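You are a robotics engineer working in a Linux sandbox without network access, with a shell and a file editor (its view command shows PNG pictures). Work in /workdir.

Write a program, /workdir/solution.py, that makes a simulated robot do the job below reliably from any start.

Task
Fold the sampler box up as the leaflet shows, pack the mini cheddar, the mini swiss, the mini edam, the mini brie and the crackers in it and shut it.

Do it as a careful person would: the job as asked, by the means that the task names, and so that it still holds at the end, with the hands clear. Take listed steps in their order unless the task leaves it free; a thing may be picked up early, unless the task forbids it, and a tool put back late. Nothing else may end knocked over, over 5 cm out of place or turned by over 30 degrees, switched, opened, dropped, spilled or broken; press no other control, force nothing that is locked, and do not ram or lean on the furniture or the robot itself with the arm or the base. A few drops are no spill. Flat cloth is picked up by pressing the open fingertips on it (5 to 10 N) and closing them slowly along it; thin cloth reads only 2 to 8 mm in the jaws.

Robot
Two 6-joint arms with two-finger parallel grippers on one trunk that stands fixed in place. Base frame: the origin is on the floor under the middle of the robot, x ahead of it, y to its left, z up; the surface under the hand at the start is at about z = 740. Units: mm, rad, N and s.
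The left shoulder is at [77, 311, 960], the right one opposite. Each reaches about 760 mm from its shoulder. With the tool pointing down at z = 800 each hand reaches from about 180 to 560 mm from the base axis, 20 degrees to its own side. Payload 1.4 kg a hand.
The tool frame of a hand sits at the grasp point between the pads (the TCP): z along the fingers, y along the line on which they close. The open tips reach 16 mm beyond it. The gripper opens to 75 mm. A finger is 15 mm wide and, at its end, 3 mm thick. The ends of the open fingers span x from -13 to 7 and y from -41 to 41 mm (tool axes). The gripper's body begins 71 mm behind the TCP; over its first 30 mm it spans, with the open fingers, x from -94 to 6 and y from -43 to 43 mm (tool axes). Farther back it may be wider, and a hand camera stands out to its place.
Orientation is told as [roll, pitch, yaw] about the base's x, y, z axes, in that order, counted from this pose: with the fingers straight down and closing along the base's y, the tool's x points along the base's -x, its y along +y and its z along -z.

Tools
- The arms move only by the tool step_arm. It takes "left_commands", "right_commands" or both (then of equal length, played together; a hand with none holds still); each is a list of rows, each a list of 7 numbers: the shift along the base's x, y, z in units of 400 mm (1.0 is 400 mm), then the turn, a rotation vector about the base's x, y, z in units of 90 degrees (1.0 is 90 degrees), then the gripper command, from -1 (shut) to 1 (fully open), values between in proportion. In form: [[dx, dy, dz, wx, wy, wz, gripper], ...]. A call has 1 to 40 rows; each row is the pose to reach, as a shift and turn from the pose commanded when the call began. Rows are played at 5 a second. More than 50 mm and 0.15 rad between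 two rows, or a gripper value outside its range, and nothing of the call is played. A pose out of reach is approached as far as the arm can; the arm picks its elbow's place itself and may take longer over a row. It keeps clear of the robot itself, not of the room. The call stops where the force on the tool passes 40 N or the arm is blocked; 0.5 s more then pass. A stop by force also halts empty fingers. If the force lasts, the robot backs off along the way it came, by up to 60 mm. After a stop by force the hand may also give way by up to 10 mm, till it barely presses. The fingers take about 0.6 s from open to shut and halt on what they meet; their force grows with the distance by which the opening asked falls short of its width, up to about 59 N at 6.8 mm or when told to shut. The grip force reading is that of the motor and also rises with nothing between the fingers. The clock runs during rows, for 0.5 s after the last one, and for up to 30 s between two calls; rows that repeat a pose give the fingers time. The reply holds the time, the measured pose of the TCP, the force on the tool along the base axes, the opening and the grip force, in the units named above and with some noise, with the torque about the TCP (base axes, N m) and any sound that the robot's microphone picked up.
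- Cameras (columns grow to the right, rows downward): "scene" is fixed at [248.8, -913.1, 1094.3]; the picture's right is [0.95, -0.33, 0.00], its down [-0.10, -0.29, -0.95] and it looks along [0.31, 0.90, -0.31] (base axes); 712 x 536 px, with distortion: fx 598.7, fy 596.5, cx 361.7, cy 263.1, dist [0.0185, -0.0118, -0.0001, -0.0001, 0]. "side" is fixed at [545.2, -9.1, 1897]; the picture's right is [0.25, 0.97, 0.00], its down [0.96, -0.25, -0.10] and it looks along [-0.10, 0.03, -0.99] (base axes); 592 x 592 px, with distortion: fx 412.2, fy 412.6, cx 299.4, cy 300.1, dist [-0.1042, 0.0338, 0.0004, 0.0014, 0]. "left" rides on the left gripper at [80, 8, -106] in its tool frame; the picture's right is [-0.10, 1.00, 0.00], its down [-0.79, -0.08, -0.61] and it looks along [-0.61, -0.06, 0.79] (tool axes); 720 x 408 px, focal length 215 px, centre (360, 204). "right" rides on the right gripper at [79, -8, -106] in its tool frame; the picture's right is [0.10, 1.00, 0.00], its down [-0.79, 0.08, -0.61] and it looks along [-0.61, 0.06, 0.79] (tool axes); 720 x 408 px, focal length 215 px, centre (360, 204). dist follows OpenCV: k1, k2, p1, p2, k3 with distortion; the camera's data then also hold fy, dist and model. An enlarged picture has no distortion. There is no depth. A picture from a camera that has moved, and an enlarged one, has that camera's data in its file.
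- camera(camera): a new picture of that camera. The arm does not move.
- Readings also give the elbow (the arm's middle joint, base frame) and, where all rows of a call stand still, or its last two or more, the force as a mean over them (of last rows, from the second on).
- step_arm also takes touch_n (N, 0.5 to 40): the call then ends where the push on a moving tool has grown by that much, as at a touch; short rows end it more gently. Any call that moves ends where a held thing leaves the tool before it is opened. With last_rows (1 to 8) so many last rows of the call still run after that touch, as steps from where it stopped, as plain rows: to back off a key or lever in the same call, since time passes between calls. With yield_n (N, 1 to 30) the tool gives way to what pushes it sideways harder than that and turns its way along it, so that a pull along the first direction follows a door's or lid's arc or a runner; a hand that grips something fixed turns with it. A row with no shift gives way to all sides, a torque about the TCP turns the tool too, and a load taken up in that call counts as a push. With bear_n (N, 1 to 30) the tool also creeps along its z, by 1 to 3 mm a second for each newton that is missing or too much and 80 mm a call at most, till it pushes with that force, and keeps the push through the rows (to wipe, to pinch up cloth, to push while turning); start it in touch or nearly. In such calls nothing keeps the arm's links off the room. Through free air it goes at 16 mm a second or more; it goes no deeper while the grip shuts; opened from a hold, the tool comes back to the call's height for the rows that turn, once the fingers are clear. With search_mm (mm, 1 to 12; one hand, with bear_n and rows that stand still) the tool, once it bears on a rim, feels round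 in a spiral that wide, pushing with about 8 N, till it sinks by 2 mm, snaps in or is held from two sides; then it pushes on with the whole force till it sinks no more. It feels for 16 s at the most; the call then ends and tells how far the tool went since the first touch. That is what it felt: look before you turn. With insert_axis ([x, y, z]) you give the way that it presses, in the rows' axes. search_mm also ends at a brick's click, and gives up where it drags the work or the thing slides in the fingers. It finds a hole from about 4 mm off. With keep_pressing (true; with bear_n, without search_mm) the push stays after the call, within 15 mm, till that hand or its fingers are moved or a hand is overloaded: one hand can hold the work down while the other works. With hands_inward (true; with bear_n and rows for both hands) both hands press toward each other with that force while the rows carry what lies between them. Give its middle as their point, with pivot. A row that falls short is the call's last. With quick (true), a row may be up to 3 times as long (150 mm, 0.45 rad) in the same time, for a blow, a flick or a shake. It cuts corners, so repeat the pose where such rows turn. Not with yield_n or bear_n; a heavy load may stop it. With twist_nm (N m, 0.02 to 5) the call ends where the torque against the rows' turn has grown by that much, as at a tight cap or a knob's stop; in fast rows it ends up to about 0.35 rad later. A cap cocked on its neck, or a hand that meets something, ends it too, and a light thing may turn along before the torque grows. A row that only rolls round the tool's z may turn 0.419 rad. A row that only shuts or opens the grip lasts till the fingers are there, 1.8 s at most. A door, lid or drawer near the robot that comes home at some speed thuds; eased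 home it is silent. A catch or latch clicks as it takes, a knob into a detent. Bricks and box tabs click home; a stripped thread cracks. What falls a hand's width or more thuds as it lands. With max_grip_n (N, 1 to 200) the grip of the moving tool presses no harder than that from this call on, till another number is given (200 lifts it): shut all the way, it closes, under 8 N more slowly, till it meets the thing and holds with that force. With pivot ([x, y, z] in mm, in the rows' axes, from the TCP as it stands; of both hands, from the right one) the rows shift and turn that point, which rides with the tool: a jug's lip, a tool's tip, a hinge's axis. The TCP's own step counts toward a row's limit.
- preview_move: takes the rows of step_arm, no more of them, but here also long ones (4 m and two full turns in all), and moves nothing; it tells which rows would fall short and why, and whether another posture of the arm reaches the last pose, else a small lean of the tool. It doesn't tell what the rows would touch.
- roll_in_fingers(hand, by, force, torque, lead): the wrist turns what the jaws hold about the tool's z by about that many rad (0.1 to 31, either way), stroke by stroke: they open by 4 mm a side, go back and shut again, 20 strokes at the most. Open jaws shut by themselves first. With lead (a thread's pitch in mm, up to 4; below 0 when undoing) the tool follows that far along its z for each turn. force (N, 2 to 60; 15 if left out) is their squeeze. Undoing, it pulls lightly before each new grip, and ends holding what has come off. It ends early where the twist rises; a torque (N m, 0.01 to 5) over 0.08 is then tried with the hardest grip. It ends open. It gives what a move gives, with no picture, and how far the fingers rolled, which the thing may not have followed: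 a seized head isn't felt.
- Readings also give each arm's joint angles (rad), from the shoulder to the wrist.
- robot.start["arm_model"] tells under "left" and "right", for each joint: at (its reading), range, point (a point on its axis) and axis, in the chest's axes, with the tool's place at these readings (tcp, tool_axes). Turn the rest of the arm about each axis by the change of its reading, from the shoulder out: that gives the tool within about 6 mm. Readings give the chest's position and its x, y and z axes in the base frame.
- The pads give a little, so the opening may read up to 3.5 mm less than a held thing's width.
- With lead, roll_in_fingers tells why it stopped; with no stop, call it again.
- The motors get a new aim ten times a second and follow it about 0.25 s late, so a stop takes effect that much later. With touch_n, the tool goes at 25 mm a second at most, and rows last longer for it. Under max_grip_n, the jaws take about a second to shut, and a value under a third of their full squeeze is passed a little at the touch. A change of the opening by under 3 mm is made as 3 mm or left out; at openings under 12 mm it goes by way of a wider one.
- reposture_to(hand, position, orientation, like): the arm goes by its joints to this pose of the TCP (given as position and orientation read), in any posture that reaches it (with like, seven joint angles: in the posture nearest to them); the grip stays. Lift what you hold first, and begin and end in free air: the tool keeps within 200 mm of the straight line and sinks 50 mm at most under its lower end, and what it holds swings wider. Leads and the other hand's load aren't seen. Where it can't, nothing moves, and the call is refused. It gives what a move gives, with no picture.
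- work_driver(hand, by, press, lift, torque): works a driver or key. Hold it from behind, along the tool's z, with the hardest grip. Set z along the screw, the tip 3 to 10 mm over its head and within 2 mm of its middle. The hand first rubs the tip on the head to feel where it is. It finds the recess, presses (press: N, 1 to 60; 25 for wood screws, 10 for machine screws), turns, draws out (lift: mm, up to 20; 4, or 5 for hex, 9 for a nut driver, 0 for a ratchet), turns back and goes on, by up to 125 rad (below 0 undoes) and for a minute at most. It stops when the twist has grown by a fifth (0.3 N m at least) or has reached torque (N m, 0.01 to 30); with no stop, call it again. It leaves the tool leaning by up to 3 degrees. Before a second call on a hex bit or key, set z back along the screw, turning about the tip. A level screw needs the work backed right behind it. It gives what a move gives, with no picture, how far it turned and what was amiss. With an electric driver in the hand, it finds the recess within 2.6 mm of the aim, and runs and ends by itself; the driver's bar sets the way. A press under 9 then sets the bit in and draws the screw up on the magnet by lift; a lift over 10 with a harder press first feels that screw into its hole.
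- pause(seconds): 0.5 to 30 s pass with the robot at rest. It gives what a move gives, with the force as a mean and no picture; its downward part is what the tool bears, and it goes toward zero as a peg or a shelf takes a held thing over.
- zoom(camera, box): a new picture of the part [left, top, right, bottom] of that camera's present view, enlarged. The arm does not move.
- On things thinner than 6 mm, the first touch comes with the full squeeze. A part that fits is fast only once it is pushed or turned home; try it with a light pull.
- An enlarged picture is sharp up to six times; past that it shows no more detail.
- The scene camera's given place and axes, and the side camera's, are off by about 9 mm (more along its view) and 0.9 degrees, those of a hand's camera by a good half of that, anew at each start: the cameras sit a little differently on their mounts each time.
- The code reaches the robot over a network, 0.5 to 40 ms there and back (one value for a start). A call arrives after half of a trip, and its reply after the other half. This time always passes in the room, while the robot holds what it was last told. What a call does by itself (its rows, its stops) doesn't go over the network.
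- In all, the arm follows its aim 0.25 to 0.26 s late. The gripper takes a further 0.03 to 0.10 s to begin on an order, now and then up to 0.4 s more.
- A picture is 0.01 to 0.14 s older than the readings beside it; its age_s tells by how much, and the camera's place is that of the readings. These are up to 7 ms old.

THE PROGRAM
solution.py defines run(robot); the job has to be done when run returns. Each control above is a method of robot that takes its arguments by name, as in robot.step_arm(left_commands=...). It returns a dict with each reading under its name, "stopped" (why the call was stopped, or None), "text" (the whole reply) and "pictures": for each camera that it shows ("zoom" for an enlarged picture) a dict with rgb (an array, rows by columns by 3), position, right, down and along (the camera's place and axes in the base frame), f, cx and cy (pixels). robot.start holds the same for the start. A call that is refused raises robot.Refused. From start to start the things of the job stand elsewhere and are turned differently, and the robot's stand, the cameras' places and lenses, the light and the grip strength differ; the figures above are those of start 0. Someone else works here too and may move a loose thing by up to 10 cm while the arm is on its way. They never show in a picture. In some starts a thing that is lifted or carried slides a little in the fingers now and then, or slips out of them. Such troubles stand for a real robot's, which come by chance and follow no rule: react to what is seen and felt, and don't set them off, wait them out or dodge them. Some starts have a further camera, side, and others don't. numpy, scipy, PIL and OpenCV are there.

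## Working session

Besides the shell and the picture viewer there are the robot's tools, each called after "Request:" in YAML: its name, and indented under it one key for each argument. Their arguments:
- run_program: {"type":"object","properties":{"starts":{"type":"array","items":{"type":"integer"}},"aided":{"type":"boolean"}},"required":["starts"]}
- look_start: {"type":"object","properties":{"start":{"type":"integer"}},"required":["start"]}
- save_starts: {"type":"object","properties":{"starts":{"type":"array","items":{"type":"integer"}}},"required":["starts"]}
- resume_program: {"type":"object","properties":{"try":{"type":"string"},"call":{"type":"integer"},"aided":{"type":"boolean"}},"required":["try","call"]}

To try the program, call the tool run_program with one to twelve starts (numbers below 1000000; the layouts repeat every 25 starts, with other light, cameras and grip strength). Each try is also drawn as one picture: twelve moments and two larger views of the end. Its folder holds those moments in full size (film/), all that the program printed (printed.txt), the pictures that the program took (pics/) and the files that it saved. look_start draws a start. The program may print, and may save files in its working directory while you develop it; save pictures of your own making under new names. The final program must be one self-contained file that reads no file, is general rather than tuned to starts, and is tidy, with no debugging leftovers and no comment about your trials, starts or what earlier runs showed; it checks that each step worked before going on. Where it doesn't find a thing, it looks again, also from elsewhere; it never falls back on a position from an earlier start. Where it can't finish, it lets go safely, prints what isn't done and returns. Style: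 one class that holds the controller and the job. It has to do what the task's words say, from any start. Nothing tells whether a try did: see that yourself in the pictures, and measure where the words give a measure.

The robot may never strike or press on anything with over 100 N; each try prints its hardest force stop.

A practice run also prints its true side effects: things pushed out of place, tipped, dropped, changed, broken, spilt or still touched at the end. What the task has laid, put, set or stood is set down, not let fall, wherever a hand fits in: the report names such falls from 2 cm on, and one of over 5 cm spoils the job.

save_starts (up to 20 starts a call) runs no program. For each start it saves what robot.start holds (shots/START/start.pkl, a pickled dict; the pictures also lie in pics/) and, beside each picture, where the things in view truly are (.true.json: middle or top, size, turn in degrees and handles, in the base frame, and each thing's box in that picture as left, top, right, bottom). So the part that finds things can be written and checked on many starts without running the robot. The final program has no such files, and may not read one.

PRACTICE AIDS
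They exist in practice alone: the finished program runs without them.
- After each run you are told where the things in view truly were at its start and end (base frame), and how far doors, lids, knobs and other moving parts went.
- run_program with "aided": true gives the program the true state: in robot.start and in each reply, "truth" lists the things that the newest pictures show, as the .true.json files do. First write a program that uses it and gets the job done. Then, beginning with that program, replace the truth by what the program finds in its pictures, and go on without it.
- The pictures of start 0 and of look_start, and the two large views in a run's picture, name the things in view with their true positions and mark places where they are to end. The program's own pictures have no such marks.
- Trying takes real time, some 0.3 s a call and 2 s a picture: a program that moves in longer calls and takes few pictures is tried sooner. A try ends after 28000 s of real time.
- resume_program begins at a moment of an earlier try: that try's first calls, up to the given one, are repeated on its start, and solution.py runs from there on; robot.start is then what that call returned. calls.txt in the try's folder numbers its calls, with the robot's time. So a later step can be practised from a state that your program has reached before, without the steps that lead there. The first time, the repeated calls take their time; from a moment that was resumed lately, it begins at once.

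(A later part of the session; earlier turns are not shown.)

```bash
cd /workdir; cat src/job.py
```

```text
from sight import *

ENOUGH = 0.85


class Job(Sight):
    # ---- carrying strokes out

    def arrive(self, stroke, item=None):
        """Bring the hand over the work, and see that the work is still where it was."""
        self.working = stroke.hand
        self.travel(stroke.hand, stroke.q[0], stroke.keys[0].gap, 2)
        self.confirm(item)

    def approach(self, stroke):
        """From over the work to the stroke's second key, just clear of it."""
        h, near = stroke.hand, stroke.keys[1]
        self.follow({h: [near]}, 1, 3)
        self.settle(h, near)
        if norm(self.miss(h, near)) > 14:
            raise Setback("the hand is held off its way")

    def begin(self, stroke, pin=None):
        self.arrive(pin or stroke)
        if pin:
            self.follow({pin.hand: pin.keys[1:]})
            self.working = stroke.hand
            self.travel(stroke.hand, stroke.q[0], stroke.keys[0].gap, 2)
        self.approach(stroke)
        return stroke.hand, stroke.keys

    def finish(self, stroke, pin=None, **angles):
        self.angles.update(angles)
        self.stand_by(stroke.hand)
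        if pin:
            self.withdraw(pin.hand, 65 * UP)
            self.stand_by(pin.hand)

    def lift(self, name, stroke):
        h, keys = self.begin(stroke)
        self.follow({h: keys[2:3]})
        for attempt in range(4):
            nip = keys[16:29] if attempt else keys[3:16]
            self.follow({h: nip[:1]}, 1)
            self.follow({h: nip[1:2]}, 4, max_grip_n=15)
            self.follow({h: nip[2:-2]})
            held = self.gap(h) > FLAT_FOLDS[name.strip("+-")][0] - 10
            self.follow({h: nip[-2:]}, 1)
            if attempt and held:
                break
        self.follow({h: keys[-1:]})
        self.finish(stroke, **{name: rest_angle(LIFT_TOP)})

    def fold(self, name, top, stroke, pin):
        h, keys = self.begin(stroke, pin)
        self.follow({h: keys[2:7]})
        self.follow({h: keys[7:-7]}, every=2, patience=2, max_grip_n=15)
        self.follow({h: keys[-7:-4]}, every=2, most=10, patience=2)
        self.settle(h, keys[-5], 2.5, 2, False, 10)
        self.follow({h: keys[-4:]}, every=2)
        self.finish(stroke, pin, **{name: rest_angle(top)})

    def fold_ear(self, name, top, stroke, pin):
        h, keys = self.begin(stroke, pin)
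        self.follow({h: keys[2:-4]}, every=2, patience=1, most=4)
        self.follow({h: keys[-4:-3]}, 3, max_grip_n=7)
        self.follow({h: keys[-3:]})
        self.finish(stroke, pin, **{name: rest_angle(top)})

    def raise_front(self, stroke, pin):
        h, keys = self.begin(stroke, pin)
        self.follow({h: keys[2:6]})
        self.follow({h: keys[6:]}, every=3)
        self.finish(stroke, pin, front=33, top=3, inner=27)

    def crease_top(self, stroke):
        h, keys = self.begin(stroke)
        self.follow({h: keys[2:3]}, 1, 3)
        self.settle(h, keys[2])
        self.follow({h: keys[3:4]}, 4, max_grip_n=45)
        self.follow({h: keys[4:-2]}, 0, 3, most=5)
        self.follow({h: keys[-2:-1]}, 2)
        self.follow({h: keys[-1:]})
        self.finish(stroke, front=30, top=rest_angle(CREASED), inner=12)

    def roll(self, stroke, pin):
        h, keys = self.begin(stroke, pin)
        self.follow({h: keys[2:-5]}, every=2, patience=1, max_grip_n=15)
        self.trim[h] = np.zeros(6)
        self.follow({h: keys[-5:-4]}, 3, max_grip_n=18)
        self.follow({h: keys[-4:-3]}, 2)
        self.follow({h: keys[-3:-2]}, 1)
        self.follow({h: keys[-2:]})
        self.finish(stroke, pin, front=90, top=80, inner=100)

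    def prop(self, stroke, pin):
        h, keys = self.begin(stroke, pin)
        self.follow({h: keys[2:3]}, 1, 4)
        self.follow({h: keys[3:4]}, 4, max_grip_n=6)
        self.follow({h: keys[4:-2]}, every=4)
        self.follow({h: keys[-2:-1]}, 2)
        self.follow({h: keys[-1:]})
        self.finish(stroke, pin, back=15, lid=-3)

    def swing(self, stroke, pin):
        h, keys = self.begin(stroke, pin)
        self.follow({h: keys[2:]}, every=4)
        self.finish(stroke, pin, back=32, lid=0)

    def brace(self, stroke):
        self.approach(stroke)
        self.follow({stroke.hand: stroke.keys[2:3]}, 1, 3)

    def shut(self, swing, front_brace, tuck, back_brace):
        rear, h = swing.hand, tuck.hand
        self.arrive(front_brace)
        self.brace(front_brace)
        self.travel(rear, swing.q[0], swing.keys[0].gap, 2)
        self.approach(swing)
        self.follow({rear: swing.keys[2:]}, 0, 4)
        self.angles.update(back=90, lid=58)
        self.follow({h: front_brace.keys[1::-1]})
        self.travel(h, tuck.q[0], tuck.keys[0].gap, 2)
        self.brace(tuck)
        self.withdraw(rear, -45 * swing.keys[-1].R[:, 2])
        self.travel(rear, back_brace.q[0], 0.0, 2)
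        self.brace(back_brace)
        braced = back_brace.keys[-1]
        for k in tuck.keys[3:9]:
            self.follow({h: [k], rear: [pushing(braced, norm(k.push[:2]) / norm(braced.push[:2]))]}, 1, 3, most=4)
        for k in tuck.keys[9:]:
            self.follow({h: [k]}, 1)
        self.follow({rear: back_brace.keys[1::-1]})
        self.angles.update(lid=90, flap=90)
        self.stand_by()

    def shift(self, goal, stroke):
        h, keys = self.begin(stroke)
        self.follow({h: keys[2:3]}, 1, 4)
        self.follow({h: keys[3:4]}, 4, max_grip_n=25)
        self.follow({h: keys[4:-2]}, 0, 3)
        self.settle(h, keys[-3], 1.5, 2)
        self.place = goal
        self.follow({h: keys[-2:-1]}, 2)
        self.follow({h: keys[-1:]})
        self.finish(stroke)

    def fetch(self, name, stroke):
        self.arrive(stroke, name)
        self.approach(stroke)
        self.follow({stroke.hand: stroke.keys[2:]})
        self.items[name] = stroke.pick["goal"]
        self.finish(stroke)

    def carry(self, name, pick, put):
        h, down = pick.hand, pick.keys[2]
        self.arrive(pick, name)
        self.approach(pick)
        self.follow({h: [down]}, 1, 4)
        self.follow({h: [changed(down, opening=0)]}, 5, max_grip_n=5)
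        for _ in range(3):
            if self.reply[h + "_finger_force"] < 3:
                self.call("pause", seconds=0.5)
        if self.gap(h) < 15:
            raise Setback(f"the {name} was missed")
        self.carrying = name
        try:
            self.follow({h: [changed(pick.keys[0], opening=0)]})
            self.set_down(name, put)
        except Setback:
            if self.carrying and self.gap(h) > 15:
                self.set_down(name, pick)
            raise
        finally:
            self.carrying = None
        self.finish(put)

    def set_down(self, name, stroke):
        h, (over, near, down) = stroke.hand, (changed(k, opening=0) for k in stroke.keys)
        self.travel(h, stroke.q[0], 0.0, 2)
        self.follow({h: [near]}, 1, 3)
        self.settle(h, near)
        self.follow({h: [down]}, 1, 4)
        self.carrying, self.items[name], opening = None, stroke.pick["place"], self.gap(h) + 8
        self.follow({h: [changed(down, opening=opening)]}, 3)
        self.follow({h: [changed(k, opening=opening) for k in (near, over)]})

    def retreat(self):
        """Let go, back out along the fingers and stand by."""
        for h in (self.working, OTHER[self.working]) * 2:
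            p, R = self.pose(h)
            with suppress(Setback):
                if p[2] < TABLE + 150:
                    gripping = self.reply[h + "_finger_force"] > 2 and self.gap(h) > 1
                    self.withdraw(h, -35 * R[:, 2], 35 * UP, gap=min(self.gap(h) + 20 * gripping, 75))
            with suppress(Setback):
                self.stand_by(h)

    # ---- deciding what to do

    def attempt(self, label, plan, action, *arguments, most=4):
        """Carry a plan out, unless it has none or has failed too often."""
        self.tries[label] = self.tries.get(label, 0) + 1
        if self.tries[label] > most:
            raise Stuck(label)
        if not plan.strokes:
            raise Setback(f"no way to {label}")
        action(*arguments, *plan.strokes)

    def panel_step(self, name, top, home):
        if self.angles[name] > 14:
            return step("fold the " + name, home, lambda job: job.plan_fold(name, top), partial(self.fold, name, top))

        def plan(job):
            lift, then = job.plan_lift(name), job.supposing(angles={**job.angles, name: 22}).plan_fold(name, top)
            return changed(min(lift, then, key=lambda p: p.score), strokes=lift.strokes)

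        return step("lift the " + name, home, plan, partial(self.lift, name))

    def folding_steps(self):
        """The steps that the leaflet allows next; none once the box is folded up."""
        a = self.angles

        def x_for(side):
            return 432 if self.outward(side)[0] < 0 else 400

        if not self.latched():
            sides = [side for side in SIDES if a[side] < 77 and all(a[ear] < 30 for ear in subtree(side)[1:])]
            ears = [ear for ear in EARS if a[ear] < 72]
            if sides:
                return [self.panel_step(side, 152, (x_for(side), 30)) for side in sides]
            if ears:
                return [step("fold the " + ear, (x_for(PANELS[ear].parent), 20), lambda job, ear=ear: job.plan_ear(ear, 175),
                             partial(self.fold_ear, ear, 175)) for ear in ears]
            if sum(a[name] for name in ROLLED) < 14:
                return [step("lift the inner wall", (432, 110), lambda job: job.plan_lift("inner"), partial(self.lift, "inner"))]
            if a["front"] < 18 and a["top"] < 25:
                return [step("raise the front wall", (425, 110), lambda job: job.plan_front(job.raise_options), self.raise_front)]
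            if a["top"] < 35:
                return [step("crease the wall's top", (425, 110), lambda job: best_alone(s for h in HANDS for s in job.crease_options(h)), self.crease_top)]
            return [step("roll the front wall", (425, 110), lambda job: job.plan_front(job.roll_options), self.roll)]
        if a["back"] < 8:
            wings = [wing for wing in WINGS if a[wing] < 88]
            if wings:
                return [self.panel_step(wing, 172, (425, 110)) for wing in wings]
            if a["flap"] < 48:
                return [self.panel_step("flap", 106, (425, 110))]
            return [step("raise the lid", (425, 110), lambda job: job.plan_prop(), self.prop)]
        if a["back"] < 24:
            return [step("fold the back wall", (425, 110), lambda job: job.plan_swing(), self.swing)]
        return []

    def home_place(self, home, dx=0.0, dy=0.0, dyaw=0.0):
        """The box square to the robot, with its lid to the side where it is now."""
        side = np.sign(self.outward("front")[1])
        return np.array([home[0] + dx, side * (home[1] + dy), self.place[2] + wrapped(np.pi * (side > 0) + rad(dyaw) - self.place[2])])

    def room_at(self, place, points):
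        """Free room between points and the box at a place."""
        return np.min([block_room(panel_block(name, frame), points) for name, frame in panel_frames(place, self.angles).items()], 0)

    def fit_places(self, home):
        """Places near home where the box lies on the table and clear of the leaflet, the nearest first."""
        offsets = sorted(product((0, 14, -14, 28, -28, -42), (0, 40, -40), (0, 10, -10)), key=lambda d: norm(np.divide(d, (14, 35, 5))))
        for place in (self.home_place(home, *offset) for offset in offsets):
            corners = self.supposing(place=place).box_corners(12)
            if place[0] > self.table[0][0] + 85 and all(block_room(block, corners).min() > 0 for block in self.furniture):
                yield place

    def is_near(self, place):
        return (np.abs(place - self.place) < (16, 40, rad(7))).all()

    def advance(self, steps):
        """Do one of the steps, or first make room for it or bring the box to where it can be done."""
        plan, chosen = max(((s.plan(self), s) for s in steps), key=lambda pair: pair[0].score)
        if plan.margin < ENOUGH or not self.is_near(self.home_place(chosen.home)):
            bare = self.supposing(items={})
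            free, chosen = max(((s.plan(bare), s) for s in steps), key=lambda pair: pair[0].score)
            if self.standing_walls() and self.tries.get("make way to " + chosen.label, 0) < 3:
                best, goal = plan_of(), None
                for place in islice(self.fit_places(chosen.home), 20):
                    there = min(chosen.plan(bare.supposing(place=place)), bare.plan_shift(np.linspace(self.place, place, 4)),
                                key=lambda p: p.score)
                    if there.score > best.score:
                        best, goal = there, place
                    if there.margin >= ENOUGH and there.score > 1.5:
                        break
                if best.score > free.score + 0.8 or goal is not None and not self.is_near(goal):
                    return self.bring_box(goal, "make way to " + chosen.label)
            plan = chosen.plan(self)
            if plan.margin < min(ENOUGH, free.margin - 0.15):
                tips = np.array([k.tip for stroke in free.strokes for k in stroke.keys])
                return self.set_aside(min(self.items, key=lambda name: norm(tips - frame_at(self.items[name])[1]).min()))
        self.attempt(chosen.label, plan, chosen.action)

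    def bring_box(self, goal, label):
        places = np.linspace(self.place, goal, 4)
        for name in self.unpacked():
            centre = frame_at(self.items[name])[1][None] + UP * ITEM_HEIGHT / 2
            if min(self.room_at(place, centre)[0] for place in places[1:]) < 42:
                return self.set_aside(name)
        self.attempt(label, self.plan_shift(places), self.shift, goal)

    def unpacked(self):
        axes, origin = frame_at(self.place)
        return [name for name in ITEMS if name in self.items
                and not (self.latched() and (np.abs((frame_at(self.items[name])[1] - origin) @ axes) < 88).all())]

    def clear_spots(self, name, points, room):
        """Which points of the table have room for an item."""
        points = points + UP * ITEM_HEIGHT / 2
        clear = (points[..., :2] > self.table[0] + 50).all(-1) & (points[..., :2] < self.table[1] - 50).all(-1)
        for block in self.obstacles(name):
            clear &= block_room(block, points) > room
        return clear & (self.room_at(self.place, points) > room)

    def spare_places(self, name):
        """Clear places within reach; crosswise to the arm is best, as an item can then be taken either way round."""
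        places = {}
        for h in HANDS:
            foot = self.arms[h].points[0]
            rings = [(radius, rad(bearing) * np.sign(foot[1])) for radius in (300, 370, 440, 500, 560) for bearing in range(-38, 75, 8)]
            points = np.array([foot * LEVEL + TABLE * UP + radius * turn(UP * heading)[:, 0] for radius, heading in rings])
            for point, (_, heading), clear in zip(points, rings, self.clear_spots(name, points, 62)):
                for yaw in (0, 60, 90, 120, 180, -60, -90, -120) if clear else ():
                    places[point[0], point[1], heading + rad(yaw)] = 0.008 * abs(abs(yaw) - 90) + 0.002 * norm(point[:2] - self.items[name][:2])
        return places

    def set_aside(self, name):
        """Put an item beyond the ends of the blank."""
        side = np.sign(self.outward("front")[1])
        self.relocate(name, {place: cost for place, cost in self.spare_places(name).items() if not -430 < side * place[1] < 400})

    def relocate(self, name, places):
        plan = self.plan_move(name, places)
        if plan.margin > 0.6:
            return self.attempt("move the " + name, plan, self.carry, name, most=6)
        self.attempt("fetch the " + name, self.plan_fetch(name), self.fetch, name, most=5)

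    def plan_fetch(self, name):
        """The best slide toward an arm, along a clear way, to where the item can be grasped."""
        start, strokes = frame_at(self.items[name])[1], []
        for h in HANDS:
            foot, goals = self.arms[h].points[0], {}
            for way, bearing in product((50, 90, 130, 180, 230), range(-75, 76, 15)):
                path = start + np.linspace(0.3, 1, 6)[:, None] * way * (turn(UP * rad(bearing)) @ unit((foot - start) * LEVEL))
                if self.clear_spots(name, path, 40).all():
                    goals[(*path[-1, :2], self.items[name][2])] = (0.012 * max(norm((foot - path[-1]) * LEVEL) - 500, 0)
                                                                   + 0.003 * way + 0.008 * abs(bearing))
            good = self.graspable(h, name, goals)
            strokes += self.fetch_options(h, name, {goal: cost + 2 * (goal not in good) for goal, cost in goals.items()})
        return best_alone(strokes)

    def slots(self, name):
        """Free places for an item in the box: the cheddar's is in the middle, and the wedges point to it."""
        axes, origin = frame_at(self.place)
        near = -np.sign(axes[0, 0])
        spots = {"cheddar": [(-11 * near, 0, 0)], "crackers": [(41 * near, y, 0) for y in (48, -48)]}.get(
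            name, [(41 * sx, y, 90 - 90 * sx) for sx in (1, -1) for y in (48, -48)])
        places = [(*(origin + axes @ [x, y + 1.5, 0])[:2], self.place[2] + rad(yaw + extra)) for x, y, yaw in spots for extra in ITEMS[name].turns]
        return {place: 0.0 for place in places if all(norm(other[:2] - place[:2]) > 30 for n, other in self.items.items() if n != name)}

    def pack(self, name):
        """Lay an item in the box, or first to where a hand can take it the way that a free slot needs."""
        goal = next(self.fit_places((400, 20)), self.place)
        if not self.is_near(goal) and self.tries.get("make way to pack", 0) < 3:
            return self.bring_box(goal, "make way to pack")
        plan = self.plan_move(name, self.slots(name), packed=True)
        if plan.margin > 0.6:
            return self.attempt("pack the " + name, plan, self.carry, name)
        places, good = self.spare_places(name), set()
        for h in HANDS:
            grips = {tuple(o.pick["grip"]): 0 for o in self.grasp_options(h, name, self.slots(name), packed=True) if o.margin > 0.8}
            good |= self.graspable(h, name, places, grips)
        self.relocate(name, {place: places[place] for place in good})

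    def is_shut(self):
        return self.angles["back"] > 84 and self.angles["lid"] > 84

    def work(self):
        """Do the next thing that the job needs; False once there is none."""
        self.observe()
        if self.is_shut():
            return False
        steps = self.folding_steps()
        self.whim = 0.5 * max((self.tries.get(s.label, 0) for s in steps), default=0)
        if steps:
            self.advance(steps)
        elif self.unpacked():
            self.pack(self.unpacked()[0])
        else:
            self.advance([step("shut the lid", (405, 20), lambda job: job.plan_shut(), self.shut)])
        return True

    def run(self):
        try:
            self.survey()
            self.loop()
        except (Setback, Stuck) as reason:
            print("Not done:", reason)

    def loop(self):
        for _ in range(90):
            try:
                if not self.work():
                    return
            except Setback as setback:
                print("Setback:", setback)
                self.retreat()
        raise Stuck("too many setbacks")
```

```bash
cd /workdir; cat src/sight.py dev/lab.py; cat solution.py; cat dev/ll.sh
```

```text
from strokes import *


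class Sight(Strokes):
    # ---- calibration

    def survey(self):
        """Find the blank, and from it the joints' offsets and the cameras' true places."""
        for _ in range(4):
            self.find_blank()
            before = self.sight_blank(self.fixed[-1])
            sightings = []
            for h in HANDS:
                for q in self.survey_postures(h):
                    with suppress(Setback):
                        self.travel(h, q, 75.0, 2)
                        sightings.append((h, self.joints(h) - self.arms[h].offset, self.sight_blank(h, close=False)))
                self.stand_by(h)
            after = self.sight_blank(self.fixed[-1])
            origin = frame_at(self.place)[1]
            if before and after and norm((origin - before.t) @ before.R - (origin - after.t) @ after.R) < 2.5:
                if self.calibrate_arms([sighting for sighting in sightings if sighting[2]]):
                    break
        else:
            raise Setback("the cameras could not be calibrated")
        for name in self.fixed:
            fit = self.sight_blank(name)
            if fit:
                self.mounts[name] = (fit.R, fit.t)
        self.find_furniture()

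    def find_blank(self):
        for h in HANDS:
            self.play({h: (self.commands_for(h, self.joint_line(h, self.joints(h), self.parked(h))), 75.0)}, 1)
        self.place, match = locate_blank([self.look(name) for name in self.fixed])
        if match < 0.5:
            self.place, match = locate_blank([self.look(name) for name in self.cameras])
        self.find_furniture()

    def find_furniture(self):
        names = self.fixed if len(self.fixed) > 1 else self.cameras
        self.table, leaflet = locate_furniture([self.view(name) for name in names], self.place)
        self.furniture = [] if leaflet is None else [leaflet_block(leaflet)]

    def survey_postures(self, h, count=7, n=3000):
        """Varied postures from which the hand's camera sees much of the blank."""
        axes, origin = frame_at(self.place)
        side, draw = np.sign(self.arms[h].points[0][1]), partial(self.chance.uniform, size=(n, 1))
        p = vec(draw(260, 500), side * draw(-40, 260), TABLE + draw(80, 170))
        R = turn(vec(draw(-0.5, 0.5), draw(-0.5, 0.5), 0)) @ turn(draw(-3, 3) * UP) @ DOWN
        q, room = inverse(self.arms[h], p, R)
        eye = p + R @ self.mounts[h][1]
        x, y, z = np.moveaxis((origin + FLAT_POINTS[::6] @ axes.T - eye[:, None]) @ (R @ self.mounts[h][0]), -1, 0)
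        seen = ((abs(x) < 1.55 * z) & (y > -0.85 * z) & (y < np.where(abs(x) < 0.8 * z, -0.05, 0.85) * z)).mean(1)
        options = q[(room > 0.15) & (eye[:, 2] > TABLE + 130) & (seen > 0.45)]
        options = options[self.transit_room(h, options, 75.0) > 40]
        chosen = [options.mean(0)]
        for _ in range(count):
            chosen.append(options[norm((options[:, None] - np.array(chosen)) * [1.5, 1, 1, 1.3, 1.5, 0.6]).min(1).argmax()])
        return sorted(chosen[1:], key=lambda q: q[5])

    def sight_blank(self, name, close=True):
        """Where a camera must be for the flat blank to lie at its supposed place."""
        axes, origin = frame_at(self.place)
        picture, pose = self.look(name, origin + FLAT_POINTS @ axes.T if close else None, 30)
        seen, _ = locate_blank([(picture, pose)], near=self.place)
        fit = fit_camera_to_blank(picture, pose, seen)
        if fit:
            spin = axes @ frame_at(seen)[0].T
            both = np.kron(np.eye(2), spin)
            return changed(fit, R=spin @ fit.R, t=spin @ (fit.t - frame_at(seen)[1]) + origin, information=both @ fit.information @ both.T)

    def calibrate_arms(self, sightings):
        """Fit the blank's place, the joints' offsets, the stands and the cameras' mounts; odd sightings are left out."""
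        origin = frame_at(self.place)[1]
        scatter = np.diag([0.4 ** 2] * 3 + [rad(0.15) ** 2] * 3)
        scales = np.r_[40, 40, rad(4), np.tile(np.r_[rad([0.7, 1.3, 1.0, 2, 1.5, 2.5]), 3, 3, 3, rad([0.35] * 3), 7, 3, 3, rad([0.2, 0.4])], 2)]

        def unpack(x, h):
            own, foot = x[3 + 17 * HANDS.index(h):][:17], self.arms[h].points[0]
            lean = turn(vec(own[15], own[16] + STAND_LEAN, 0))
            return (changed(self.arms[h], offset=own[:6], stand=(lean, foot + own[12:15] - lean @ foot)),
                    (turn(own[9:12]) @ self.mounts[h][0], self.mounts[h][1] + own[6:9]))

        def misfit(scaled):
            x, out = scaled * scales, [scaled]
            spin, models = turn(UP * x[2]), {h: unpack(x, h) for h in HANDS}
            for (h, q, fit), root in zip(sightings, roots):
                arm, (R, t) = models[h]
                p, tool = forward(arm, q + arm.offset)[:2]
                seen = spin @ (fit.t - origin) + origin + x[:3] * LEVEL
                out.append(root @ np.r_[p + tool @ t - seen, turn_of(tool @ R @ (spin @ fit.R).T)])
            return np.concatenate(out)

        while all(sum(sighting[0] == h for sighting in sightings) >= 4 for h in HANDS):
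            roots = [np.linalg.cholesky(np.linalg.inv(scatter + 4 * np.linalg.inv(fit.information))).T for _, _, fit in sightings]
            result = least_squares(misfit, np.zeros(len(scales)), loss="soft_l1", f_scale=2.0)
            self.errors = errors = norm(result.fun[len(scales):].reshape(-1, 6))
            if errors.max() < 7:
                x = result.x * scales
                self.place = self.place + x[:3]
                for h in HANDS:
                    self.arms[h], self.mounts[h] = unpack(x, h)
                return True
            del sightings[errors.argmax()]
        return False

    # ---- watching

    def view(self, name, points=None):
        picture, pose = self.look(name, points)
        return study(picture, pose, norm(pose[1] - frame_at(self.place)[1]))

    def box_corners(self, margin=25.0):
        points = np.vstack([t + np.c_[PANELS[name].outline, np.zeros(len(PANELS[name].outline))] @ R.T for name, (R, t) in self.frames().items()])
        return np.vstack([points + margin * shift for shift in (AHEAD, -AHEAD, ACROSS, -ACROSS, UP)])
import os,sys
os.environ.setdefault('OMP_NUM_THREADS','1'); os.environ.setdefault('OPENBLAS_NUM_THREADS','1')
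sys.path.insert(0,os.environ.get('SRC','/workdir/src'))
from job import *
import pickle,time,glob,traceback
cv2.setNumThreads(1)
np.set_printoptions(precision=1,suppress=True,linewidth=220)
TRUE={'front wall':'front','wall top':'top','inner wall':'inner','back wall':'back','lid':'lid','lid flap':'flap',
 'right side':'side+','left side':'side-','right front ear':'front ear+','left front ear':'front ear-','right back ear':'back ear+','left back ear':'back ear-','right lid wing':'wing+','left lid wing':'wing-'}
SH={n:n.replace('front ear','fe').replace('back ear','be').replace('side','s').replace('wing','w') for n in CREASES}
def fa(a): return ' '.join(f'{SH[n]}={v:.0f}' for n,v in a.items() if abs(v)>2.5)
def fp(p): return f'({p[0]:.0f},{p[1]:.0f},{np.degrees(p[2])%360:.0f})'
def fs(o): return f"{o.hand[0]}{o.margin:.1f} "+','.join(f"{k[:3]}={np.round(v).astype(int)}".replace(' ','_') for k,v in o.pick.items())
class Lab(Job):
    aided=True; stop_after=None; rich=True
    def __init__(s,robot,state=None):
        s.truth={}; s.calls=0; s.shots=[]; s.notes=[]; s.cpu=0
        if state:
            s.__dict__.update(pickle.load(open(state,'rb'))); s.robot=robot
            if 'left_position' in robot.start: s.reply=robot.start
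        else: super().__init__(robot)
    def log(s,*a):
        with open('log.txt','a') as f: print(*a,file=f)
    def call(s,name,**a):
        try: r=super().call(name,**a)
        finally: s.calls+=1
        for t in r.get('truth') or []: s.truth[t['name'].replace('sampler box ','')]=t
        for l in r['text'].split('\n'):
            if 'heard' in l: s.notes.append(f'[{s.calls} {l[:40]}]')
        if r.get('stopped'): s.notes.append(f"[{s.calls} STOP {r['stopped'][11:95]}]")
        if name=='preview_move' and 'short' in r['text']: s.notes.append(f"[{s.calls} {r['text'][:170]}]")
        if name=='step_arm':
            with open('moves.pkl','ab') as f: pickle.dump(dict(n=s.calls,t=r['time_s'],place=s.place,**{h:dict(cmd=s.command[h].copy(),q=s.read_joints(h),F=np.array(r[h+'_contact_force']),gap=s.gap(h),push=s.pushes[h].copy(),trim=s.trim[h].copy()) for h in HANDS}),f)
        return r
    def look(s,name,points=None,margin=12):
        pic,pose=super().look(name,points,margin)
        s.shots.append(dict(n=s.calls,cam=name,zoom=points is not None,pose=pose,meta={k:v for k,v in pic.items() if k!='rgb'})); return pic,pose
    def save(s):
        pickle.dump({k:v for k,v in s.__dict__.items() if k not in('robot','stop_after','rich','aided','around','watch','names','cams','chunk','span')},open(f'state{s.calls}.pkl','wb'))
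    def mine(s,t):
        R,d,a=s.bias; return np.r_[R@np.array(t['centre'][:2])+d,rad(t['yaw'])+a]
    def true_state(s):
        T=s.truth; box=s.mine(T['sampler box']) if 'sampler box' in T else None
        return box,{TRUE[n]:t['now'] for n,t in T.items() if n in TRUE and 'now' in t},{n.split()[-1]:s.mine(t) for n,t in T.items() if n.split()[-1] in ITEMS and 'goal' not in n}
    def record(s,kind,**more):
        with open('obs.pkl','ab') as f: pickle.dump(dict(kind=kind,shots=s.shots,place=s.place,angles=dict(s.angles),items=dict(s.items),truth=s.true_state() if s.truth else None,raw=s.truth,
            balls=[arm_balls(s.arms[h],s.joints(h)) for h in HANDS],hands=[hand_balls(*s.pose(h),s.gap(h)) for h in HANDS],table=s.table,furniture=s.furniture,**more),f)
    def survey(s):
        super().survey(); s.log('survey t=%.0f'%s.reply['time_s'],fp(s.place),'errors',s.errors,'table',s.table.ravel())
        if s.truth:
            T=s.truth['sampler box']; a=wrapped(s.place[2]-rad(T['yaw'])); R=turn(UP*a)[:2,:2]; s.bias=(R,s.place[:2]-R@np.array(T['centre'][:2]),a)
            s.log('  bias',s.place[:2]-T['centre'][:2],np.round(np.degrees(a),2))
    def observe(s):
        s.stand_by(); s.shots=[]; s.truth={}
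        if not s.aided: return super().observe()
        for name in s.cameras if s.rich else s.fixed: s.look(name,s.box_corners())
        s.look(s.fixed[-1]); s.record('observe')
        box,angles,items=s.true_state(); before=dict(s.angles); moved=box-s.place; moved[2]=np.degrees(wrapped(moved[2]))
        far={n:norm(p[:2]-s.items[n][:2]) for n,p in items.items() if n in s.items}
        s.place=box; s.angles.update(angles); s.items.update(items)
        tilts={n.split()[-1]:t['tilt'] for n,t in s.truth.items() if t.get('tilt',0)>2.5 and n not in TRUE}
        s.log('   ->',fp(box),'off',moved,fa(s.angles),*[f'{n} off {d:.0f}' for n,d in far.items() if d>4],tilts or '',*s.notes); s.notes=[]
    def confirm(s,item=None):
        s.shots=[]; s.truth={}
        if not s.aided: return super().confirm(item)
        if item:
            c=frame_at(s.items[item])[1]; pts=c+70*np.vstack([np.eye(3),-np.eye(3)])*[1,1,.3]
            for name in (s.fixed[-1],s.working): s.look(name,pts)
        else:
            for name in s.fixed if s.rich else s.fixed[-1:]: s.look(name,s.box_corners())
        s.record('confirm',item=item); box,_,items=s.true_state()
        now,old=(items.get(item),s.items[item]) if item else (box,s.place)
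        if now is not None and norm(now[:2]-old[:2])>4: raise Setback(f'{item or "box"} moved by {norm(now[:2]-old[:2]):.0f}')
    def approach(s,stroke):
        try: super().approach(stroke)
        finally:
            m=norm(s.miss(stroke.hand,stroke.keys[1]))
            if m>3: s.notes.append(f'[settle {m:.0f}]')
    def way_to(s,h,goal,gap):
        w=super().way_to(h,goal,gap)
        if s.tightest<-6: s.notes.append(f'[{s.calls} tight {h[0]} {s.tightest:.0f}]')
        return w
    def attempt(s,label,plan,action,*a,**k):
        s.log(f'@{s.mark} t={s.reply["time_s"]:.0f} {label} {plan.score:.1f}',' | '.join(fs(o) for o in plan.strokes))
        super().attempt(label,plan,action,*a,**k)
    def retreat(s):
        s.log('   SETBACK',s.calls,repr(sys.exc_info()[1])[:110],[f.name for f in traceback.extract_tb(sys.exc_info()[2])][-5:],*s.notes); s.notes=[]
        if s.calls-s.mark>8: s.look(s.fixed[-1],s.box_corners()); s.look(s.fixed[0],s.box_corners())
        super().retreat()
    def work(s):
        s.mark=s.calls; s.save()
        if s.stop_after and s.stop_after(s): return False
        return super().work()
    def go(s):
        try:
            if s.place is None: s.survey()
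            s.loop()
        except Exception as e: s.log('END',traceback.format_exc()[-700:] if not isinstance(e,(Stuck,Setback)) else repr(e))
        s.log('end t=%.0f calls=%d cpu=%.0f'%(s.reply['time_s'],s.calls,time.process_time()))
def resume(robot,cls=Lab):
    st=robot.start; S=os.getcwd().split('_')[-1]
    if 'arm_model' in st and st.get('time_s',1)<.01: return cls(robot)
    for f in sorted(glob.glob(f'/workdir/runs/*_{S}/state*.pkl'),key=os.path.getmtime)[::-1]:
        d=pickle.load(open(f,'rb')); r=d['reply']
        if 'mounts' in d and 'fixed' in d and isinstance(d['fixed'],list) and -.1<st['time_s']-r['time_s']<1.5 and ('left_position' not in st or np.abs(np.r_[r['left_position'],r['right_position']]-np.r_[st['left_position'],st['right_position']]).max()<1.5):
            return cls(robot,f)
    raise SystemExit('no state')
def offline(path,cls=Lab):
    class R: pass
    r=R(); r.start={}; return cls(r,path)
def records(path):
    out=[]
    with open(path,'rb') as f:
        while True:
            try: out.append(pickle.load(f))
            except EOFError: return out
class Watch(Lab):
    """Pictures and truth after each follow() of the named methods."""
    watch=(); chunk=2; cams=('scene',); around=None; names=None
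    def peek(s,tag,k=None,h=None):
        s.truth={}
        c=s.around(s) if s.around else s.spot('base',0,0); pts=c+s.span*np.vstack([np.eye(3),-np.eye(3)])*[1,1,.5]
        for name in s.cams: pic,_=s.look(name,pts); cv2.imwrite(f'w{s.calls:04d}_{name}.png',pic['rgb'][...,::-1])
        s.look('side',pts)
        box,a,_=s.true_state(); A=frame_at(s.place)[0]; m=s.miss(h,k)@A if k else ''
        d='' if box is None else np.r_[((box-s.place)*LEVEL)@A[:,:2],np.degrees(wrapped(box[2]-s.place[2]))]
        s.log('    ',s.calls,tag,fa({n:v for n,v in a.items() if s.names is None or n in s.names}),'box',d,'miss',m,'F',np.array(s.reply[h+'_contact_force'])@A,'gap %.1f/%.0f'%(s.gap(h),s.reply[h+'_finger_force']),*s.notes); s.notes=[]
    span=130
    def follow(s,strokes,hold=0,*a,**o):
        names=[f.name for f in traceback.extract_stack()]
        if names[-2] not in s.watch: return super().follow(strokes,hold,*a,**o)
        n=max(map(len,strokes.values()))
        for i in range(0,n,s.chunk):
            part={h:k[i:i+s.chunk] or k[-1:] for h,k in strokes.items()}; h=next(iter(part))
            try: super().follow(part,hold*(i+s.chunk>=n),*a,**o)
            finally: s.peek('want '+fa({n:float(np.squeeze(v)) for n,v in part[h][-1].angles.items()})+' |',part[h][-1],h)
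import sys
sys.path.insert(0,'/workdir/dev')
from lab import *
def run(robot):
    c=resume(robot,Watch); c.watch=('roll','crease_top'); c.around=lambda s:s.spot('base',0,-100,40); c.names=ROLLED; n=c.calls; c.chunk=1
    c.stop_after=lambda s:s.latched() or s.calls>n+330
    c.go()
#!/bin/bash
# last run's log
cut -c1-${W:-230} $(ls -d /workdir/runs/*/ | tail -1)log.txt | sed "$2" | tail -n ${1:-30}
```

```bash
cd /workdir; ls runs | tail -12; cut -c1-220 runs/082_start22/log.txt | head -70; cat src/vision.py
```

```text
071_start22
072_start22
073_start22
074_start22
076_start22
076_start3
077_start22
078_start22
079_start22
080_start22
081_start22
082_start22
   -> (430,115,181) off [0. 2. 0.] inner=17 s+=83 fe+=87 be+=87 s-=84 fe-=87 be-=97 
@1079 t=799 raise the front wall 4.2 l2.3 alo=-15,fli=1,lea=35,pit=0 | r3.4 spo=[-25__40],hea=192,pit=30
   -> (429,114,181) off [-1. -1.  0.] front=37 inner=17 s+=83 fe+=88 be+=87 s-=84 fe-=87 be-=97 
@1134 t=842 crease the wall's top 3.9 l2.0 alo=15,fli=1,pit=15
     1159 want front=37 top=19 | inner=17 front=37 box [0. 0. 0.] miss [-2.7 -0.5  0.5] F [0.2 0.1 1.9] gap 23.4/0
     1171 want front=37 top=19 | top=11 inner=6 front=41 box [-0. -1.  0.] miss [-0.7  1.5  2.7] F [ 1.9 -0.3  1.9] gap 2.7/48
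     1175 want front=34 top=36 | top=25 inner=5 front=41 box [-3.1 -4.9  0. ] miss [-1.   0.7  7.1] F [-2.6  1.   5.7] gap 2.9/48
     1179 want front=30 top=53 | top=60 inner=4 front=24 box [-4.1 -5.9  1. ] miss [-1.  -7.1 -2.8] F [2.2 1.1 5.9] gap 2.9/49
     1183 want front=27 top=71 | top=76 inner=3 front=22 box [-2.1 -7.   0. ] miss [-0.8 -7.4 -1.4] F [-0.6 -0.7  6.3] gap 2.7/48
     1187 want front=23 top=88 | top=88 inner=3 front=23 box [ 0.9 -7.   0. ] miss [ 1.  -6.3  3. ] F [-0.1 -1.1  5.8] gap 2.5/46
     1191 want front=20 top=105 | inner=6 top=100 front=20 box [ 2.9 -6.1 -1. ] miss [ 0.4 -3.9  4. ] F [-1.4 -1.1  7.8] gap 2.5/46
     1199 want front=28 top=56 | inner=7 top=53 front=24 box [1.2 9.  0. ] miss [2.8 6.1 1.3] F [-1.8 -0.5 -0.6] gap 2.3/46
     1203 want front=28 top=56 | inner=11 top=52 front=28 box [1.2 9.  0. ] miss [-6.1  2.7  0.7] F [-0.7  0.7 -1.1] gap 39.9/0
     1207 want front=28 top=56 | inner=11 top=52 front=28 box [1.2 9.  0. ] miss [-9.3  3.8  4.2] F [ 0.2 -0.  -1.2] gap 39.9/0
   -> (428,105,181) off [-1. -9.  0.] front=28 top=52 inner=11 s+=83 fe+=88 be+=87 s-=84 fe-=87 be-=97 
@1209 t=874 roll the front wall 4.2 l2.5 alo=0,fli=1,lea=35,pit=0 | r3.6 spo=[25_60],hea=168,pit=30
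     1238 want front=28 top=44 inner=19 | inner=11 top=52 front=28 box [-1.  0.  0.] miss [ 1.1 -0.1 -0.4] F [-3.  -0.8 -1.4] gap 72.6/0
     1246 want front=48 top=55 inner=23 | top=57 inner=15 front=55 box [-1.  1.  0.] miss [ 0.8  1.3 -3.3] F [-2.5 -2.5 -0.8] gap 72.4/0
     1252 want front=60 top=64 inner=28 | top=65 inner=18 front=68 box [-1.  1.  0.] miss [ 0.5 -1.  -0.9] F [-3.3 -3.   0.3] gap 60.4/0
     1258 want front=72 top=70 inner=30 | top=71 inner=21 front=79 box [0. 1. 0.] miss [-0.1  1.7  1.3] F [-3.5 -3.   0.7] gap 42.8/0
     1268 want front=84 top=74 inner=32 | top=73 inner=22 front=90 box [0. 1. 0.] miss [-0.3  2.7  3. ] F [3.7 0.4 4.1] gap 39.9/1
     1274 want front=90 top=78 inner=34 | top=78 inner=26 front=90 box [0. 1. 0.] miss [ 0.6 -1.1  6.7] F [-0.  -2.2 11.6] gap 36.9/0
     1284 want front=90 top=80 inner=45 | top=75 inner=32 front=91 box [0. 1. 0.] miss [ 1.3 -0.5 13.8] F [ 0.  -4.  28.2] gap 36.7/0
     1294 want front=90 top=80 inner=60 | top=67 inner=51 front=91 box [0. 1. 0.] miss [ 2.5  0.3 17.5] F [ 2.4 -2.8 31.8] gap 33.4/0
     1298 want front=90 top=80 inner=72 | inner=59 front=90 top=97 box [0. 1. 0.] miss [ -6.4   1.9 -17.9] F [0.2 0.7 2.9] gap 30.6/0 [1296 STOP row 2 (left hand): the force on the tool passed its limit at 269 N (the rea
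   SETBACK 1298 Setback('stopped in row 2 (left hand): the force on the tool passed its limit at 269 N (the readings are from  ['attempt', 'roll', 'follow', 'follow', 'play']
   -> (436,104,176) off [ 8. -1. -5.] front=52 top=55 inner=30 s+=85 fe+=88 be+=87 s-=84 fe-=87 be-=97  [1306 STOP row 4 (left hand): the held thing left the tool; the commanded pose is now the measu]
@1316 t=928 roll the front wall 3.9 l2.5 alo=25,fli=1,lea=35,pit=0 | r2.8 spo=[25_60],hea=168,pit=30
     1345 want front=52 top=59 inner=26 | top=56 inner=30 front=53 box [0. 0. 0.] miss [1.  0.9 1.7] F [-0.5 -0.1  2. ] gap 72.2/0
     1351 want front=52 top=59 inner=26 | top=61 inner=31 front=52 box [0. 0. 0.] miss [ 1.   3.6 -1.4] F [-0.1  0.8 -1.5] gap 72.2/0
     1355 want front=60 top=64 inner=28 | top=65 inner=33 front=59 box [0. 0. 0.] miss [ 0.5 -0.2 -2.2] F [-2.9 -1.6  0.3] gap 60.4/0
     1361 want front=72 top=70 inner=30 | top=69 inner=36 front=69 box [0. 0. 0.] miss [-0.2  0.6 -0.6] F [-1.8 -2.1 -0.4] gap 42.4/0
     1367 want front=84 top=74 inner=32 | top=69 inner=38 front=83 box [0. 0. 0.] miss [ 0.  -0.   0.7] F [-2.8 -2.4  1.9] gap 39.7/2
     1373 want front=90 top=78 inner=34 | top=69 inner=41 front=87 box [0. 0. 0.] miss [ 0.6 -2.2  6. ] F [-0.4 -4.9 12.4] gap 36.9/0
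     1379 want front=90 top=80 inner=45 | top=65 inner=47 front=87 box [0. 0. 0.] miss [ 0.8 -1.5 12.8] F [ 0.6 -5.2 21. ] gap 36.7/0
     1389 want front=90 top=80 inner=60 | inner=65 front=89 top=89 box [0. 0. 0.] miss [ -1.3   0.3 -24.5] F [ 0.5 -3.2 14. ] gap 32.1/1
   SETBACK 1389 Setback('the hand is held off its way') ['attempt', 'attempt', 'roll', 'follow', 'follow']
   -> (434,102,176) off [-2. -2.  0.] front=52 top=55 inner=36 s+=85 fe+=88 be+=87 s-=84 fe-=87 be-=97 
@1403 t=974 roll the front wall 3.7 l1.8 alo=-25,fli=1,lea=35,pit=0 | r2.9 spo=[-25__40],hea=168,pit=30
     1432 want front=52 top=63 inner=27 | top=55 inner=36 front=53 box [0. 0. 0.] miss [1.  0.9 2.3] F [ 0.6 -0.7  1.7] gap 66.5/0
     1436 want front=52 top=63 inner=27 | top=61 inner=38 front=52 box [0. 0. 0.] miss [ 0.9  3.5 -1.7] F [ 2.9 -0.3  0.6] gap 66.5/0
     1442 want front=60 top=64 inner=28 | top=63 inner=39 front=59 box [0. 0. 0.] miss [ 0.1  2.8 -3.4] F [-2.9  0.3 -1.2] gap 60.4/0
     1448 want front=72 top=70 inner=30 | top=66 inner=42 front=64 box [0. 0. 0.] miss [-0.4 -2.4 -0.4] F [-3.  -1.5  0.1] gap 42.8/1
     1454 want front=84 top=74 inner=32 | top=64 inner=43 front=82 box [0. 0. 0.] miss [-0.1 -0.2  1.4] F [-2.7 -3.6  2.6] gap 40.1/2
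     1460 want front=90 top=78 inner=34 | top=60 inner=47 front=88 box [0. 0. 0.] miss [-0.3 -1.1  6.6] F [ 4.4 -5.4  7.4] gap 37.6/4
     1470 want front=90 top=80 inner=45 | top=54 inner=53 front=90 box [0. 0. 0.] miss [ 0.8  0.9 14. ] F [-0.5 -4.4 24.6] gap 37.0/1
     1480 want front=90 top=80 inner=60 | top=46 inner=65 front=91 box [0. 0. 0.] miss [ 2.8  1.8 21.4] F [ 1.9 -2.2 32. ] gap 35.5/13
   SETBACK 1480 Setback('the hand is held off its way') ['attempt', 'attempt', 'roll', 'follow', 'follow']
end t=1024 calls=1494 cpu=5
from geometry import *

# ------------------------------------------------------------------ pictures


def camera_of(picture):
    return nearest_rotation(np.array([picture[k] for k in ("right", "down", "along")]).T), np.array(picture["position"])


def project(picture, pose, points):
    d = (points - pose[1]) @ pose[0]
    x, y = d[..., 0] / np.maximum(d[..., 2], 1.0), d[..., 1] / np.maximum(d[..., 2], 1.0)
    if "dist" in picture:
        k1, k2, p1, p2, k3 = picture["dist"]
        r = np.minimum(x * x + y * y, 1.5)
        gain = 1 + r * (k1 + r * (k2 + r * k3))
        x, y = x * gain + 2 * p1 * x * y + p2 * (r + 2 * x * x), y * gain + p1 * (r + 2 * y * y) + 2 * p2 * x * y
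    return np.stack([picture["cx"] + picture["f"] * x, picture["cy"] + picture.get("fy", picture["f"]) * y], -1)


def in_view(picture, pose, points, border=3, uv=None):
    uv = project(picture, pose, points) if uv is None else uv
    height, width = picture["rgb"].shape[:2]
    return (((points - pose[1]) @ pose[0][:, 2] > 30) & (uv > border).all(-1)
            & (uv[..., 0] < width - border) & (uv[..., 1] < height - border))


def sample(image, uv):
    uv = uv.astype(np.float32) - np.float32(0.5)
    return cv2.remap(image, uv[..., 0], uv[..., 1], cv2.INTER_LINEAR, borderMode=cv2.BORDER_REPLICATE)


def colour_masks(picture):
    """Pixels that have the colour of card, and pixels that have the colour of the table."""
    smooth = cv2.GaussianBlur(picture["rgb"].astype(np.float32), (0, 0), 1.0)
    red, green, blue = np.moveaxis(smooth, 2, 0)
    total = red + green + blue + 10
    card = ((red - green) / total > 0.03) & ((green - blue) / total > 0.015) & (total > 110) & (blue / total > 0.17)
    return card.astype(np.float32), ((green - red) / total > 0.05).astype(np.float32) * (green > blue)


def flat_outline(step=5.0):
    points, directions = [], []
    for panel in PANELS.values():
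        for a, b in zip(panel.outline, np.roll(panel.outline, -1, 0)):
            along, count = unit(b - a), int(np.linalg.norm(b - a) // step)
            for i in range(count):
                p = a + (b - a) * (i + 0.5) / count
                outside = (float(p[0] + 6 * along[1]), float(p[1] - 6 * along[0]))
                if all(cv2.pointPolygonTest(q.outline, outside, False) < 0 for q in PANELS.values()):
                    points.append([*p, CARD])
                    directions.append([*along, 0])
    return np.array(points), np.array(directions)


FLAT_POINTS, FLAT_DIRECTIONS = flat_outline()


def locate_blank(views, near=None, cell=5.0):
    """Coarse place (x, y, yaw) of the flat blank from (picture, pose) pairs, with the share that matches."""
    xs, ys = np.arange(-150, 1100, cell), np.arange(-800, 800, cell)
    ground = np.stack(np.broadcast_arrays(xs[:, None], ys[None], TABLE + CARD), -1)
    votes = np.zeros(ground.shape[:2], np.float32)
    for picture, pose in views:
        card, table = colour_masks(picture)
        votes += sample(card - table, project(picture, pose, ground)) * in_view(picture, pose, ground)
    votes = np.clip(votes, -1, 1)
    half, best = int(430 / cell), (-np.inf, None)
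    padded = cv2.copyMakeBorder(votes, half, half, half, half, cv2.BORDER_CONSTANT, value=0)
    for yaw in rad(np.arange(0, 360, 2.0)) if near is None else near[2] + rad(np.arange(-12, 13, 2.0)):
        shape = np.zeros((2 * half + 1,) * 2, np.uint8)
        for panel in PANELS.values():
            corners = (panel.outline @ turn(UP * yaw)[:2, :2].T / cell + half)[:, ::-1]
            cv2.fillPoly(shape, [np.round(corners * 16).astype(np.int32)], 1, shift=4)
        kernel = 2.0 * shape - cv2.dilate(shape, np.ones((13, 13), np.uint8))
        score = cv2.matchTemplate(padded, kernel.astype(np.float32), cv2.TM_CCORR) / np.abs(kernel).sum()
        i, j = np.unravel_index(score.argmax(), score.shape)
        best = max(best, (score[i, j], (xs[i], ys[j], yaw)), key=lambda b: b[0])
    return np.array(best[1]), best[0]


def fit_camera_to_blank(picture, pose, place):
    """Camera pose from the flat blank's outline, with its information matrix; None if too little of it shows."""
    frame, origin = frame_at(place)
    points, directions = origin + FLAT_POINTS @ frame.T, FLAT_DIRECTIONS @ frame.T
    red = picture["rgb"][..., 0].astype(np.float32)
    card, table = colour_masks(picture)
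    card = cv2.GaussianBlur(card, (0, 0), 1.0)
    R, t = pose
    for span in (25, 16, 10, 6, 3, 2, 2):
        uv = project(picture, (R, t), points)
        normal = unit(project(picture, (R, t), points + directions / 2) - uv)[:, ::-1] * [-1, 1]
        step = 0.5 if span > 4 else 0.25
        offsets, k = np.arange(-span - 2, span + 2.01, step), int(0.75 / step)
        lines = uv[:, None] + normal[:, None] * offsets[:, None]
        profile = sample(card * 120 if span > 4 else red, lines)
        drop = np.pad(profile[:, :-2 * k] - profile[:, 2 * k:], ((0, 0), (k, k)))
        score = drop * sample(table, lines + 6 * normal[:, None]) * (sample(card, lines - 3 * normal[:, None]) > 0.5)
        found, strength = peaks(score * np.exp(-0.5 * (offsets / span) ** 2), drop, offsets)
        good = (strength > 8) & in_view(picture, (R, t), points)
        if good.sum() < 40:
            return None
        targets, sigma = (uv + normal * found[:, None])[good], max(0.3, span / 5)

        def misfit(x):
            seen = project(picture, (turn(x[3:]) @ R, t + x[:3]), points[good])
            return np.sum((seen - targets) * normal[good], 1)

        for _ in range(4):
            r, J = linearise(misfit, [0.1] * 3 + [1e-4] * 3)
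            weight = 1 / (sigma ** 2 + r ** 2)
            information = J.T @ (J * weight[:, None])
            x = -np.linalg.solve(information + np.diag([1 / 25] * 3 + [1e3] * 3), J.T @ (weight * r))
            R, t = turn(x[3:]) @ R, t + x[:3]
    return SimpleNamespace(R=R, t=t, information=information, count=good.sum()) if np.median(abs(r)) < 0.5 else None


def peaks(score, value, offsets):
    """For each row, the offset with the best score, refined on value, and that score."""
    rows, j = np.arange(len(score)), np.clip(score.argmax(1), 1, len(offsets) - 2)
    before, here, after = value[rows, j - 1], value[rows, j], value[rows, j + 1]
    shift = 0.5 * (before - after) / np.minimum(before - 2 * here + after, -1e-6)
    return offsets[j] + (offsets[1] - offsets[0]) * np.clip(shift, -1, 1), score[rows, j]


def linearise(function, steps):
    value = function(np.zeros(len(steps)))
    return value, np.array([(function(e * h) - value) / h for e, h in zip(np.eye(len(steps)), steps)]).T


def study(picture, pose, distance):
    """A view: which pixels show the table, card or something dark, and where the card has edges."""
    red, green, blue = np.moveaxis(cv2.GaussianBlur(picture["rgb"].astype(np.float32), (0, 0), 0.8), 2, 0)
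    total = red + green + blue + 10
    warm, sallow = (red - green) / total, (green - blue) / total
    table = ramp(warm, -0.035, -0.065) * ramp(sallow, 0.01, 0.03)
    card = ramp(warm, 0.012, 0.03) * ramp(warm, 0.17, 0.13) * ramp(sallow, 0.02, 0.04) * ramp(sallow, 0.19, 0.15)
    view = SimpleNamespace(picture=picture, pose=pose, total=total, warm=warm, sallow=sallow, table=table, card=card,
                           pale=ramp(np.hypot(warm, sallow), 0.06, 0.04) * ramp(total, 170, 230), edges={})
    slopes = np.array([[cv2.Sobel(layer, cv2.CV_32F, 1 - axis, axis) / 8 for axis in (0, 1)] for layer in (np.log(total), 4 * warm)])
    scale = float(np.clip(picture["f"] / distance, 0.4, 2.0))
    gx, gy = slopes.transpose(1, 0, 2, 3) / np.sqrt((slopes ** 2).sum((0, 1)) + (0.035 / max(scale, 1)) ** 2)
    near_card = cv2.dilate(card, np.ones((7, 7), np.uint8))
    tensor = np.dstack([(gx * gx).sum(0), (gx * gy).sum(0), (gy * gy).sum(0)]).astype(np.float32) * near_card[..., None]
    known = np.minimum(card + table, 1)
    for blur in (3.0, 0.8):
        view.edges[blur] = cv2.GaussianBlur(np.dstack([tensor * max(1, blur / 1.5), known]), (0, 0), blur * scale)
    return view


def probe(view, image, points):
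    """The image's values where points of shape (m, n, 3) show, and nought outside the picture."""
    uv = project(view.picture, view.pose, points)
    values = sample(image, uv)
    return (values.T * in_view(view.picture, view.pose, points, uv=uv).T).T


def locate_furniture(views, place, cell=4.0):
    """The table's lowest and highest corner, and the place (x, y, yaw) of the middle of the leaflet's foot."""
    xs, ys = np.arange(60, 1100, cell), np.arange(-900, 900, cell)
    ground = np.stack(np.broadcast_arrays(xs[:, None], ys[None], TABLE), -1)
    green, pale = (np.max([probe(view, getattr(view, n), ground) for view in views], 0) for n in ("table", "pale"))
    half, best = int(260 / cell), (-np.inf, None)
    votes = cv2.copyMakeBorder(np.where(green > 0.5, 1, -pale).astype(np.float32), half, half, half, half, cv2.BORDER_CONSTANT, value=0)
    offsets = np.stack(np.meshgrid(*[np.arange(-half, half + 1) * cell] * 2, indexing="ij"), -1)
    for yaw in rad(np.arange(-45, 46, 1.5)):
        behind, along = np.moveaxis(offsets @ turn(UP * yaw)[:2, :2], -1, 0)
        inside = (behind > 0) & (abs(along) < LEAFLET.width / 2)
        kernel = np.where(inside, -1.0 * (behind < 40), (abs(behind) < 30) & (abs(along) < LEAFLET.width / 2 + 40))
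        score = cv2.matchTemplate(votes, kernel.astype(np.float32), cv2.TM_CCORR) / np.abs(kernel).sum() - (xs < place[0])[:, None]
        i, j = np.unravel_index(score.argmax(), score.shape)
        best = max(best, (score[i, j], np.array([xs[i], ys[j], yaw])), key=lambda b: b[0])
    steep = [view for view in views if view.pose[1][2] - TABLE > 2 * (place[0] - 150 - view.pose[1][0])] or views
    top = np.max([probe(view, view.table * (view.total > 0.6 * np.median(view.total[view.table > 0.5])), ground) for view in steep], 0)
    rows, columns = (np.flatnonzero(counts > 0.25 * counts.max()) for counts in (top.sum(1), green.sum(0)))
    return np.array([[xs[rows[0]] - cell / 2, ys[columns[0]]], [xs[rows[-1]], ys[columns[-1]]]]), best[1] if best[0] > 0.5 else None
```

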